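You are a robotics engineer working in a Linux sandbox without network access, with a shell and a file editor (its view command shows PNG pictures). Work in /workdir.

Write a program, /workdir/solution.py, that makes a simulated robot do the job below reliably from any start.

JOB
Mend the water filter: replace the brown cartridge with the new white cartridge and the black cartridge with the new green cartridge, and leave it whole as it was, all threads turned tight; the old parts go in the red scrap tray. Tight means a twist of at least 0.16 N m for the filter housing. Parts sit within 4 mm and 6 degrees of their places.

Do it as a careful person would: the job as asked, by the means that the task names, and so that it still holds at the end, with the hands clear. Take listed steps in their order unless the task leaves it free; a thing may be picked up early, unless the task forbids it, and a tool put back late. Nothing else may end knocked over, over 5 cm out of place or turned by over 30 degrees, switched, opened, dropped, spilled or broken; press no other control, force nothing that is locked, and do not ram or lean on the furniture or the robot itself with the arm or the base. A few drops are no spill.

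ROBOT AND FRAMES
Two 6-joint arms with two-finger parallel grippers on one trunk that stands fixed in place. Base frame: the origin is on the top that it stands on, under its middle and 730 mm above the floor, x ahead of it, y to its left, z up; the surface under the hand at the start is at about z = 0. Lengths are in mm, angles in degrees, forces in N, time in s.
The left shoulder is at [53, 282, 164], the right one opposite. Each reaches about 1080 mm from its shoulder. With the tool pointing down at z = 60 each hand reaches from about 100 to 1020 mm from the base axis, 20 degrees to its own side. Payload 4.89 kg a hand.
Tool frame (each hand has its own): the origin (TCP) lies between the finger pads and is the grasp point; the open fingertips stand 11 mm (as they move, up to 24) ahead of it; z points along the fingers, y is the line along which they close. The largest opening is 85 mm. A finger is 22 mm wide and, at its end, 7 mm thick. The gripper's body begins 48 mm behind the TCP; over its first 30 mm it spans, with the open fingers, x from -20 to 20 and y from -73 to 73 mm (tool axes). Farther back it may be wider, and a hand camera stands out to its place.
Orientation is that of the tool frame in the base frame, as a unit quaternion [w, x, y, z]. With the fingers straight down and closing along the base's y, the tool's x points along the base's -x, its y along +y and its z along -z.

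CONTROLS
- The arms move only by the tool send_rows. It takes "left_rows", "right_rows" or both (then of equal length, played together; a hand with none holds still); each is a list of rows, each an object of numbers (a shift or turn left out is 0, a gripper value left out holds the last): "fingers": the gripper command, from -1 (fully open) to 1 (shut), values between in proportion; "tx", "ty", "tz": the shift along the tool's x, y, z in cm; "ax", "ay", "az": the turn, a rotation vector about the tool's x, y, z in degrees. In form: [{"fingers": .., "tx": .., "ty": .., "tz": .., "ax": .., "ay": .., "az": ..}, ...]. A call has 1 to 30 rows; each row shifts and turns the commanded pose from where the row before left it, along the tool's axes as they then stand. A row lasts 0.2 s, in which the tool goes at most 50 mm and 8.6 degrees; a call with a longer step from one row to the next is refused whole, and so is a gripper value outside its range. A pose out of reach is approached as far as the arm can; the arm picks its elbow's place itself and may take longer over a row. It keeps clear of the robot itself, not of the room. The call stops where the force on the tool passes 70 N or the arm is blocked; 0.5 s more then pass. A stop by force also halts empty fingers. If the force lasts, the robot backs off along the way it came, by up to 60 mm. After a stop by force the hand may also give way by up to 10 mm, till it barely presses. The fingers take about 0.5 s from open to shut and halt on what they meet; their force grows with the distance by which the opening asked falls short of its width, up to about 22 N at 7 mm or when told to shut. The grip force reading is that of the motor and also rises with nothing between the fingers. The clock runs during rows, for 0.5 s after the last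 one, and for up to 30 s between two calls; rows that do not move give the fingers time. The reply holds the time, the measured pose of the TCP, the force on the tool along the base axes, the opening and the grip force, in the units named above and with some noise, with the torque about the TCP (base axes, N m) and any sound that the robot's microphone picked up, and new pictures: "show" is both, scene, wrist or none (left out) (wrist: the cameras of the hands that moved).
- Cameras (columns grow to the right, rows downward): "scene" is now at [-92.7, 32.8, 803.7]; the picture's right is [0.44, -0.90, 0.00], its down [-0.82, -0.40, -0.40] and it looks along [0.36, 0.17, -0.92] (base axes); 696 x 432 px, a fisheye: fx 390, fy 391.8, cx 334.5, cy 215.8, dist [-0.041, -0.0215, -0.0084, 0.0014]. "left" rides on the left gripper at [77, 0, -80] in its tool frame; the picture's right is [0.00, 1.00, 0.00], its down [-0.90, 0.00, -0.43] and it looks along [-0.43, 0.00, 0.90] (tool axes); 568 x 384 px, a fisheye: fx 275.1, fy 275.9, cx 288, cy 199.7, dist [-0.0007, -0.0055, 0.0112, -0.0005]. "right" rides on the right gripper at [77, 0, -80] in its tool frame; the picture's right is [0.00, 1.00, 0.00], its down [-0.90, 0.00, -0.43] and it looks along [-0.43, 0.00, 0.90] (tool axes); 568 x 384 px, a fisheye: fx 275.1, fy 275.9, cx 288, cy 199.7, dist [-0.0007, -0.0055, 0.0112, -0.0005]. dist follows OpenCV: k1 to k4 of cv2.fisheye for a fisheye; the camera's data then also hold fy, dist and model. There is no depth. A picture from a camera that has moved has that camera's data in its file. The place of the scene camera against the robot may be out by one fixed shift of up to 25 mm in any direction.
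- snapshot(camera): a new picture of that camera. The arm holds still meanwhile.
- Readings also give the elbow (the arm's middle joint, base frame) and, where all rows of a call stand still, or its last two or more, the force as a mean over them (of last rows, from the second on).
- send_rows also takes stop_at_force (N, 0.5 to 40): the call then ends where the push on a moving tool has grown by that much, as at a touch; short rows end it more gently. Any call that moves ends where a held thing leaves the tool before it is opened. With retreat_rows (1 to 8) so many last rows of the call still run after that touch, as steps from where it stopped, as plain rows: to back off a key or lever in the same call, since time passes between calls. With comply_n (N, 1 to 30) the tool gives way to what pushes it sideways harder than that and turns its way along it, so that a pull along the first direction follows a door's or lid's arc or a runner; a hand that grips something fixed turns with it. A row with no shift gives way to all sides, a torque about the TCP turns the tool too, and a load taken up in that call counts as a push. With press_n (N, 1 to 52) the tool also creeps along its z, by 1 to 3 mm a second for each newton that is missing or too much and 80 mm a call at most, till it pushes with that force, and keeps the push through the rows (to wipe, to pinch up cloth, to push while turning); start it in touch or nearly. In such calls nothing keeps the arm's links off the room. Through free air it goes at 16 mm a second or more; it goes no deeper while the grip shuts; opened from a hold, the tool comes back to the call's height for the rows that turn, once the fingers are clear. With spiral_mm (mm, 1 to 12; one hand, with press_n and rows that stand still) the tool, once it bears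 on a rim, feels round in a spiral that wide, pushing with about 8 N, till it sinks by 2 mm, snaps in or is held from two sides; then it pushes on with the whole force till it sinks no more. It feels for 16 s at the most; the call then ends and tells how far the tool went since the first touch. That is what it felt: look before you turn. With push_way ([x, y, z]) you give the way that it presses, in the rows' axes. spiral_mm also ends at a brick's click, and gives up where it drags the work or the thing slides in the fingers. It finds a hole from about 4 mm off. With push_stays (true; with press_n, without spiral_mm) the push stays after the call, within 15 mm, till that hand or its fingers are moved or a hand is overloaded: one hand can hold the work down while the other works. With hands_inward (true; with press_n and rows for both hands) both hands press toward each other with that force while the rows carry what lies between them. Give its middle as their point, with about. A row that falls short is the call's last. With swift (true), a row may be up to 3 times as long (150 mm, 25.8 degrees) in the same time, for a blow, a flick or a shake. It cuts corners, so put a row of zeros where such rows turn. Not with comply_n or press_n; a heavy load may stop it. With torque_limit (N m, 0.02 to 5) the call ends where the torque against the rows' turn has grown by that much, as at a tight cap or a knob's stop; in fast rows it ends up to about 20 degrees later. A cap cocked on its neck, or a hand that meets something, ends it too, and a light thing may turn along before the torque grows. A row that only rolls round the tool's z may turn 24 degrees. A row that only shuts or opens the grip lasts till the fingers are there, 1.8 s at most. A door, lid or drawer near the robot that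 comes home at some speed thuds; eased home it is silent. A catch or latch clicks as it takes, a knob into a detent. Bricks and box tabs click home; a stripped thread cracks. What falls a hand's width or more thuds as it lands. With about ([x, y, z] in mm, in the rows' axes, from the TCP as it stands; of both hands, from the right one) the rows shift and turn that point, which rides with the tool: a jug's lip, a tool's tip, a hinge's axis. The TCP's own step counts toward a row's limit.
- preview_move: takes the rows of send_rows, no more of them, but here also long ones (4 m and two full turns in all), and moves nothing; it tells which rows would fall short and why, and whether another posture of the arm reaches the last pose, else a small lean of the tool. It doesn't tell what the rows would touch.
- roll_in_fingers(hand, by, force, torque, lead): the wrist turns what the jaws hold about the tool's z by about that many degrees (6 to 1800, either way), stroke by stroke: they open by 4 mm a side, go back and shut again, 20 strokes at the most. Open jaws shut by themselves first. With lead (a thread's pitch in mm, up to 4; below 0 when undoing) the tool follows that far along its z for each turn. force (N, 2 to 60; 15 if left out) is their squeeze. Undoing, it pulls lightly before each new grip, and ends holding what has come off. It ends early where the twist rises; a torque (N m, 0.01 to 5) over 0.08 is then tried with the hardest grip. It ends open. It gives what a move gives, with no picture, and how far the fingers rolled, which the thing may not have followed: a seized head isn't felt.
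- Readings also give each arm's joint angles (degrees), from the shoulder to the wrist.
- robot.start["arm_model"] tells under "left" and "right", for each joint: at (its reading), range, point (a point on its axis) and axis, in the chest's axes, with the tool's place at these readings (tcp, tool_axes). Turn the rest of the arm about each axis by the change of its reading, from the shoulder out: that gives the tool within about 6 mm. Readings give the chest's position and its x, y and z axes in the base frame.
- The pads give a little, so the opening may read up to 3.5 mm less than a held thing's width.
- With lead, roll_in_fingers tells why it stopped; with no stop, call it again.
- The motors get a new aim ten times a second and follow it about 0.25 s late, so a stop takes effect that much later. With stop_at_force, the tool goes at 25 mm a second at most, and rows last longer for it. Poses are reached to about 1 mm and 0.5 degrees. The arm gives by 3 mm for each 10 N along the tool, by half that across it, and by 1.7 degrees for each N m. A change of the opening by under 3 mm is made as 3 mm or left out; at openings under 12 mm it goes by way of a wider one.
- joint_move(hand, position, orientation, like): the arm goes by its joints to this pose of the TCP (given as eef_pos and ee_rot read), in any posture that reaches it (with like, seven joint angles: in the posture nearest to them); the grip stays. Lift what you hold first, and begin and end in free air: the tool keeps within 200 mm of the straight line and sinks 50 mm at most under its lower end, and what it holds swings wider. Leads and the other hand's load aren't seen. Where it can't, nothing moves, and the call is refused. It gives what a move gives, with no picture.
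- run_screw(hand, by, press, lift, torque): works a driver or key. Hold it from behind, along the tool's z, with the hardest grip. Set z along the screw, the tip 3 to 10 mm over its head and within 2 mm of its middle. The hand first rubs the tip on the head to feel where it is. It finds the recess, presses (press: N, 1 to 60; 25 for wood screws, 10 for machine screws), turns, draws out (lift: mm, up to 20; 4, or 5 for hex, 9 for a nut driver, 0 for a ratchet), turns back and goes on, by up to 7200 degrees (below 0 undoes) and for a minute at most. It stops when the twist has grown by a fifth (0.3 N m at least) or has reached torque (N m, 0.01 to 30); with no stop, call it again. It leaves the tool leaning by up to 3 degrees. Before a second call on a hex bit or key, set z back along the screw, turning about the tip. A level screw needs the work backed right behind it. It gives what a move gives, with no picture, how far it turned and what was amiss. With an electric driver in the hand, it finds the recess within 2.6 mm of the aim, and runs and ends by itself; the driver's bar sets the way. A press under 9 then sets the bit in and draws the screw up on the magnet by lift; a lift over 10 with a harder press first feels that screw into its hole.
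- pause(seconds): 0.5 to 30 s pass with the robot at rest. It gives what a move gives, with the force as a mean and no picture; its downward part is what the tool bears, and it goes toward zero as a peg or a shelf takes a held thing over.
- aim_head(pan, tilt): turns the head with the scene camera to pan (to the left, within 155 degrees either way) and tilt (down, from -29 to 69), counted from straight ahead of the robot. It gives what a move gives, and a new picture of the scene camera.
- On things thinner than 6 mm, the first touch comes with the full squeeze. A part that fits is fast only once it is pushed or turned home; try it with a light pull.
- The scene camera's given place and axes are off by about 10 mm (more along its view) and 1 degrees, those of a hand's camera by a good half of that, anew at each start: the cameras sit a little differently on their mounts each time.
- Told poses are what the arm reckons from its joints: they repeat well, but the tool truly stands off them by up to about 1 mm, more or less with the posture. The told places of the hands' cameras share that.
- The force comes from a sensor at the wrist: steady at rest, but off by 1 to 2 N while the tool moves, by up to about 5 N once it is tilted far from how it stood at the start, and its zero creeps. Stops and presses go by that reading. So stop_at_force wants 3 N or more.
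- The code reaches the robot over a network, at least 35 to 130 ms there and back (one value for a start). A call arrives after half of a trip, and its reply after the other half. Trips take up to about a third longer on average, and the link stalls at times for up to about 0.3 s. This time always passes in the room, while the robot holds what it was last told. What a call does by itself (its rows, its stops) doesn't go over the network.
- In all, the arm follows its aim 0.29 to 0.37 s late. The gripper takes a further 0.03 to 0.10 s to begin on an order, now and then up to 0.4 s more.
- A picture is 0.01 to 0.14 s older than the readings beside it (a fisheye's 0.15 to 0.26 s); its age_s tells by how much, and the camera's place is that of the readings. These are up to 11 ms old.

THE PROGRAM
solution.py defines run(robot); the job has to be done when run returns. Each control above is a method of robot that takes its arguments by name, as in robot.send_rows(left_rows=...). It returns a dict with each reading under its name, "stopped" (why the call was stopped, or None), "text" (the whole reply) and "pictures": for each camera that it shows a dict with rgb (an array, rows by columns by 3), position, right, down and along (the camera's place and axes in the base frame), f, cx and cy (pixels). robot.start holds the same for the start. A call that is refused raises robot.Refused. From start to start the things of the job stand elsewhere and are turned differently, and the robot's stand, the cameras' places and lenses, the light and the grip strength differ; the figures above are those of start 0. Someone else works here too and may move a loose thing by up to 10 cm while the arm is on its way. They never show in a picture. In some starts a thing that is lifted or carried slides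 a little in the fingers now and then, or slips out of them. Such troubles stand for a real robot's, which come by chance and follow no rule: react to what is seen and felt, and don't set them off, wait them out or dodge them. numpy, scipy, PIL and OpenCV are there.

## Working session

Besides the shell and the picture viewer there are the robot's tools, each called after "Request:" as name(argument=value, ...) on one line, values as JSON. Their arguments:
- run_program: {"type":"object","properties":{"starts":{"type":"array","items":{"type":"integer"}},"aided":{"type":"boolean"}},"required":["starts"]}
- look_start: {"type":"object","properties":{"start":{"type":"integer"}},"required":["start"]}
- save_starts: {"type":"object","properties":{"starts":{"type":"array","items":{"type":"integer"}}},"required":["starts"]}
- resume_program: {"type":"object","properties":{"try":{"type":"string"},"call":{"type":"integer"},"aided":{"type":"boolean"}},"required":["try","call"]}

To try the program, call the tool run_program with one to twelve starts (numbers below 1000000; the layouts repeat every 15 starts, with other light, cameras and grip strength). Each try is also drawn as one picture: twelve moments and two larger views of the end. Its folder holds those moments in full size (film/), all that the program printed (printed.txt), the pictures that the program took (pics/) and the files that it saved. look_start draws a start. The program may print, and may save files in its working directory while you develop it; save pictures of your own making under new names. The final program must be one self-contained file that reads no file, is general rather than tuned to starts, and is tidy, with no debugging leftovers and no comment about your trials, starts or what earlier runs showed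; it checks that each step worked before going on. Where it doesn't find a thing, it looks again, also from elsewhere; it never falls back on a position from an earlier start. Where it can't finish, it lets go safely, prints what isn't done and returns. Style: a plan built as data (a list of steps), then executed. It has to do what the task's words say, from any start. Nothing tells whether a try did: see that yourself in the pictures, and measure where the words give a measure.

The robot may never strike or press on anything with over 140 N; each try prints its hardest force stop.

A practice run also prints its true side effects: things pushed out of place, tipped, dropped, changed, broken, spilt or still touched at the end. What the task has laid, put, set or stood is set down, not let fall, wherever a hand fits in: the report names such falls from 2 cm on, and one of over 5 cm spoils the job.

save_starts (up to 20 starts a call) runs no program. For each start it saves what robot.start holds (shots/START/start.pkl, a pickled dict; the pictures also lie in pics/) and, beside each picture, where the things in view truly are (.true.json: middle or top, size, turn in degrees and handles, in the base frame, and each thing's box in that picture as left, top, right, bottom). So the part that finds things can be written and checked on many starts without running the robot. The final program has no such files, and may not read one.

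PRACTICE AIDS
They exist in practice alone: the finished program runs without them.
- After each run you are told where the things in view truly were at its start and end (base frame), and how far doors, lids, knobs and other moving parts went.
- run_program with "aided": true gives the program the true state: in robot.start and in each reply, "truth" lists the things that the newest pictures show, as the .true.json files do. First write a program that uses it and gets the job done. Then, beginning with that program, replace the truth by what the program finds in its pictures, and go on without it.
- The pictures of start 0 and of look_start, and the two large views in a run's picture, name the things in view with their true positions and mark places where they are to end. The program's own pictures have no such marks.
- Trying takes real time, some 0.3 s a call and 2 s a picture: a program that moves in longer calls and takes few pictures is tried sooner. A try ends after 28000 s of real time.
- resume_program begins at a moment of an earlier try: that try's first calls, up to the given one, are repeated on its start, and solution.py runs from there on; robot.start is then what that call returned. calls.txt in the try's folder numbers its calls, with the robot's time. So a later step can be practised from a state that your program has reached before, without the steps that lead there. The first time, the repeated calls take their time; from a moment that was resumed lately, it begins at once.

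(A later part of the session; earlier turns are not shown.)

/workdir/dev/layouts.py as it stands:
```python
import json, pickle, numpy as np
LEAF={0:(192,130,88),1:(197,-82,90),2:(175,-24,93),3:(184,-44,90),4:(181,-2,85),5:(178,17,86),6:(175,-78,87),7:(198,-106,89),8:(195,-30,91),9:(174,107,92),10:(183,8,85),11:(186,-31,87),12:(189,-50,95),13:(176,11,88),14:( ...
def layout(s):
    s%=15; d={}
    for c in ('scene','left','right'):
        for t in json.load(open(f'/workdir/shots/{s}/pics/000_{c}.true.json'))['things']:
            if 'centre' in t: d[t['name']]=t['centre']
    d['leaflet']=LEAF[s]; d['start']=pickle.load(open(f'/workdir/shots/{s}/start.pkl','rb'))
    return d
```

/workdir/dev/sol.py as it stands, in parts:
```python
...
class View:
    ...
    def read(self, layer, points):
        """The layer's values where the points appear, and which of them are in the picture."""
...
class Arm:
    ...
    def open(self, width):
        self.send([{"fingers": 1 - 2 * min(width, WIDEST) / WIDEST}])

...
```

View /workdir/runs/038_start143/film.png

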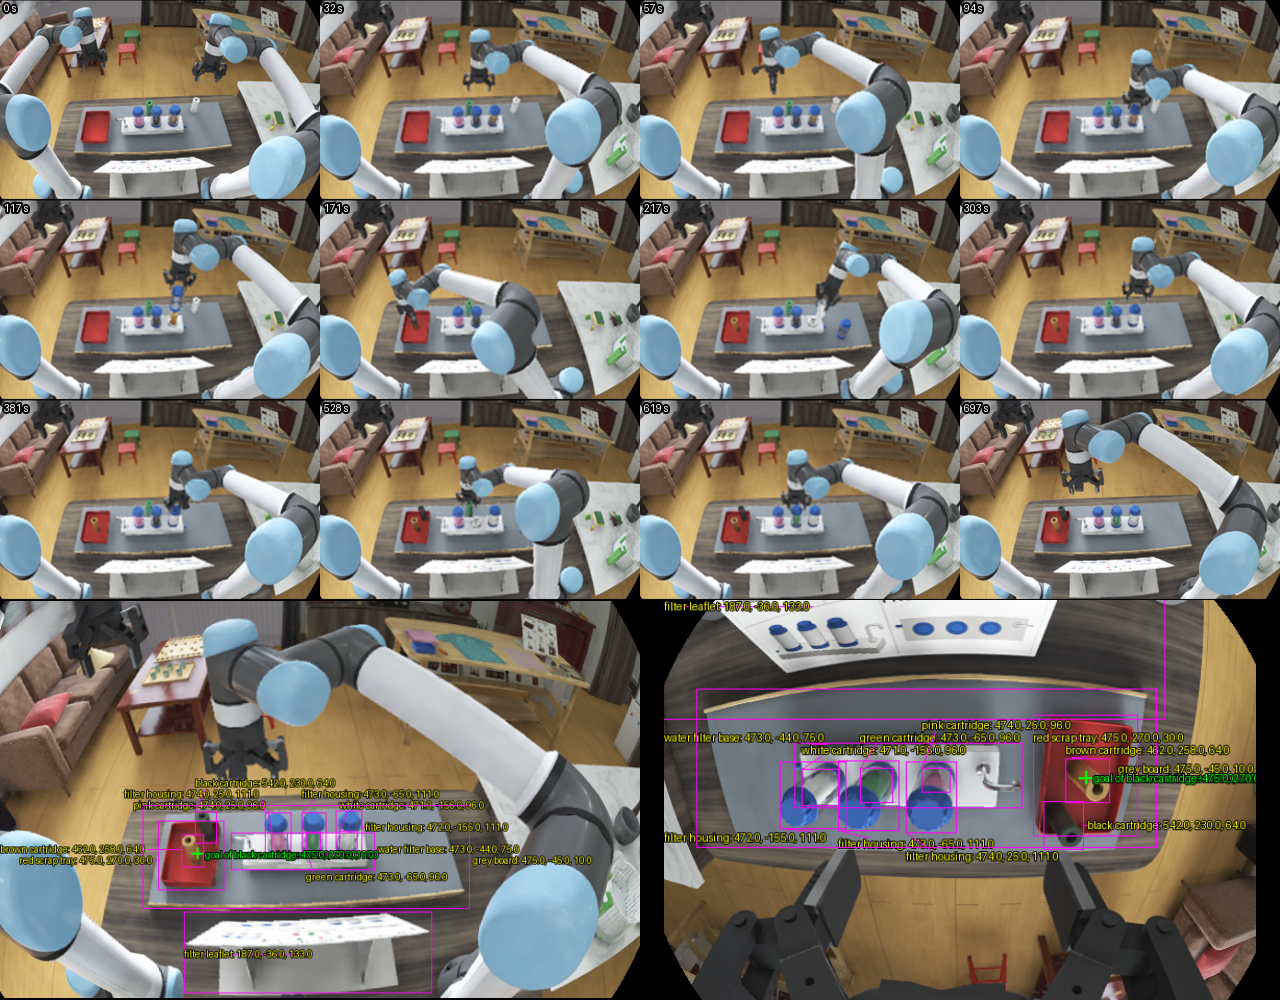

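```bash
cd /workdir && cat > /tmp/t.py <<'EOF'
import pickle,sys,glob,os,json
for p in sorted(glob.glob('/workdir/runs/0*/views.pkl')):
    r=p.split('/')[-2]; k=int(r.split('start')[1])%15
    V=pickle.load(open(p,'rb')); out=[]; last=None
    for v in V:
        for t in v['truth'] or []:
            if t['name']=='filter leaflet':
                c=t['centre'][:2]
                if last is None or max(abs(c[0]-last[0]),abs(c[1]-last[1]))>1.5: out.append((lt if last else 0,v['t'],c)); last=c
                lt=v['t']
    log=open(os.path.dirname(p)+'/log.txt').read()
    if k==8 or (len(out)>1 and 'SLIDE_LEAFLET' not in log): print(r,k,out,'slide' if 'SLIDE_LEAFLET' in log else '', 'staged' if '########' in log else '')
EOF
python3 /tmp/t.py; for s in 8 23 38; do ls shots/$s/pics/*.true.json 2>/dev/null | xargs -r grep -h -o '"name": "filter leaflet", "centre": [^]]*]' ; done; grep -n "leaflet" dev/layouts.py | head; for r in 026_start* 028_start113 034_start128; do grep -h "^mount" runs/$r/log.txt 2>/dev/null | grep -o "leaflet', array([^)]*)" ; done
```

```text
018_start38 8 [(0, 6.1, [187.0, -36.0])]  
018_start40 10 [(0, 6.3, [174.0, -16.0]), (441.2, 477.4, [180.0, -17.0])]  
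018_start43 13 [(0, 5.7, [174.0, 5.0]), (448.7, 503.3, [178.0, 4.0])]  
021_start53 8 [(0, 6.5, [187.0, -36.0])]  staged
022_start53 8 [(0, 6.5, [187.0, -36.0])]  staged
027_start68 8 [(0, 6.6, [187.0, -35.0])]  staged
028_start113 8 []  
029_start83 8 [(0, 7.2, [187.0, -35.0]), (728.7, 751.2, [185.0, 23.0]), (1195.9, 1220.7, [187.0, -33.0])] slide staged
034_start128 8 []  
036_start38 8 [(0, 6.5, [187.0, -36.0]), (117.6, 126.8, [185.0, -35.0])]  staged
8:    d['leaflet']=LEAF[s]; d['start']=pickle.load(open(f'/workdir/shots/{s}/start.pkl','rb'))
leaflet', array([171.7, -12.4,   0. ])
leaflet', array([184. , -27.8,   0. ])
leaflet', array([184. , -50.4,   0. ])
leaflet', array([174.2,   8.6,   0. ])
leaflet', array([227.1, -74.9,   0. ])
leaflet', array([192.7, 133.7,   0. ])
leaflet', array([196.6, -80.4,   0. ])
leaflet', array([165.5, 193.4,   0. ])
leaflet', array([183.6, -42.1,   0. ])
leaflet', array([180.9,  -4.2,   0. ])
leaflet', array([188. , -35.9,   0. ])
leaflet', array([188.3, -37.3,   0. ])
```

```bash
cd /workdir && cmp solution.py dev/solution_038.py && echo same && python -m py_compile solution.py && wc -l solution.py && grep -nE "open\(|pickle|truth|imwrite|np\.load|np\.save" solution.py | head
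```

```text
same
1787 solution.py
1089:    def open(self, width):
1369:        self.arm.open(width + SLACK)
1390:        self.arm.open(max(self.width or 0, self.arm.opening) + SLACK)
```

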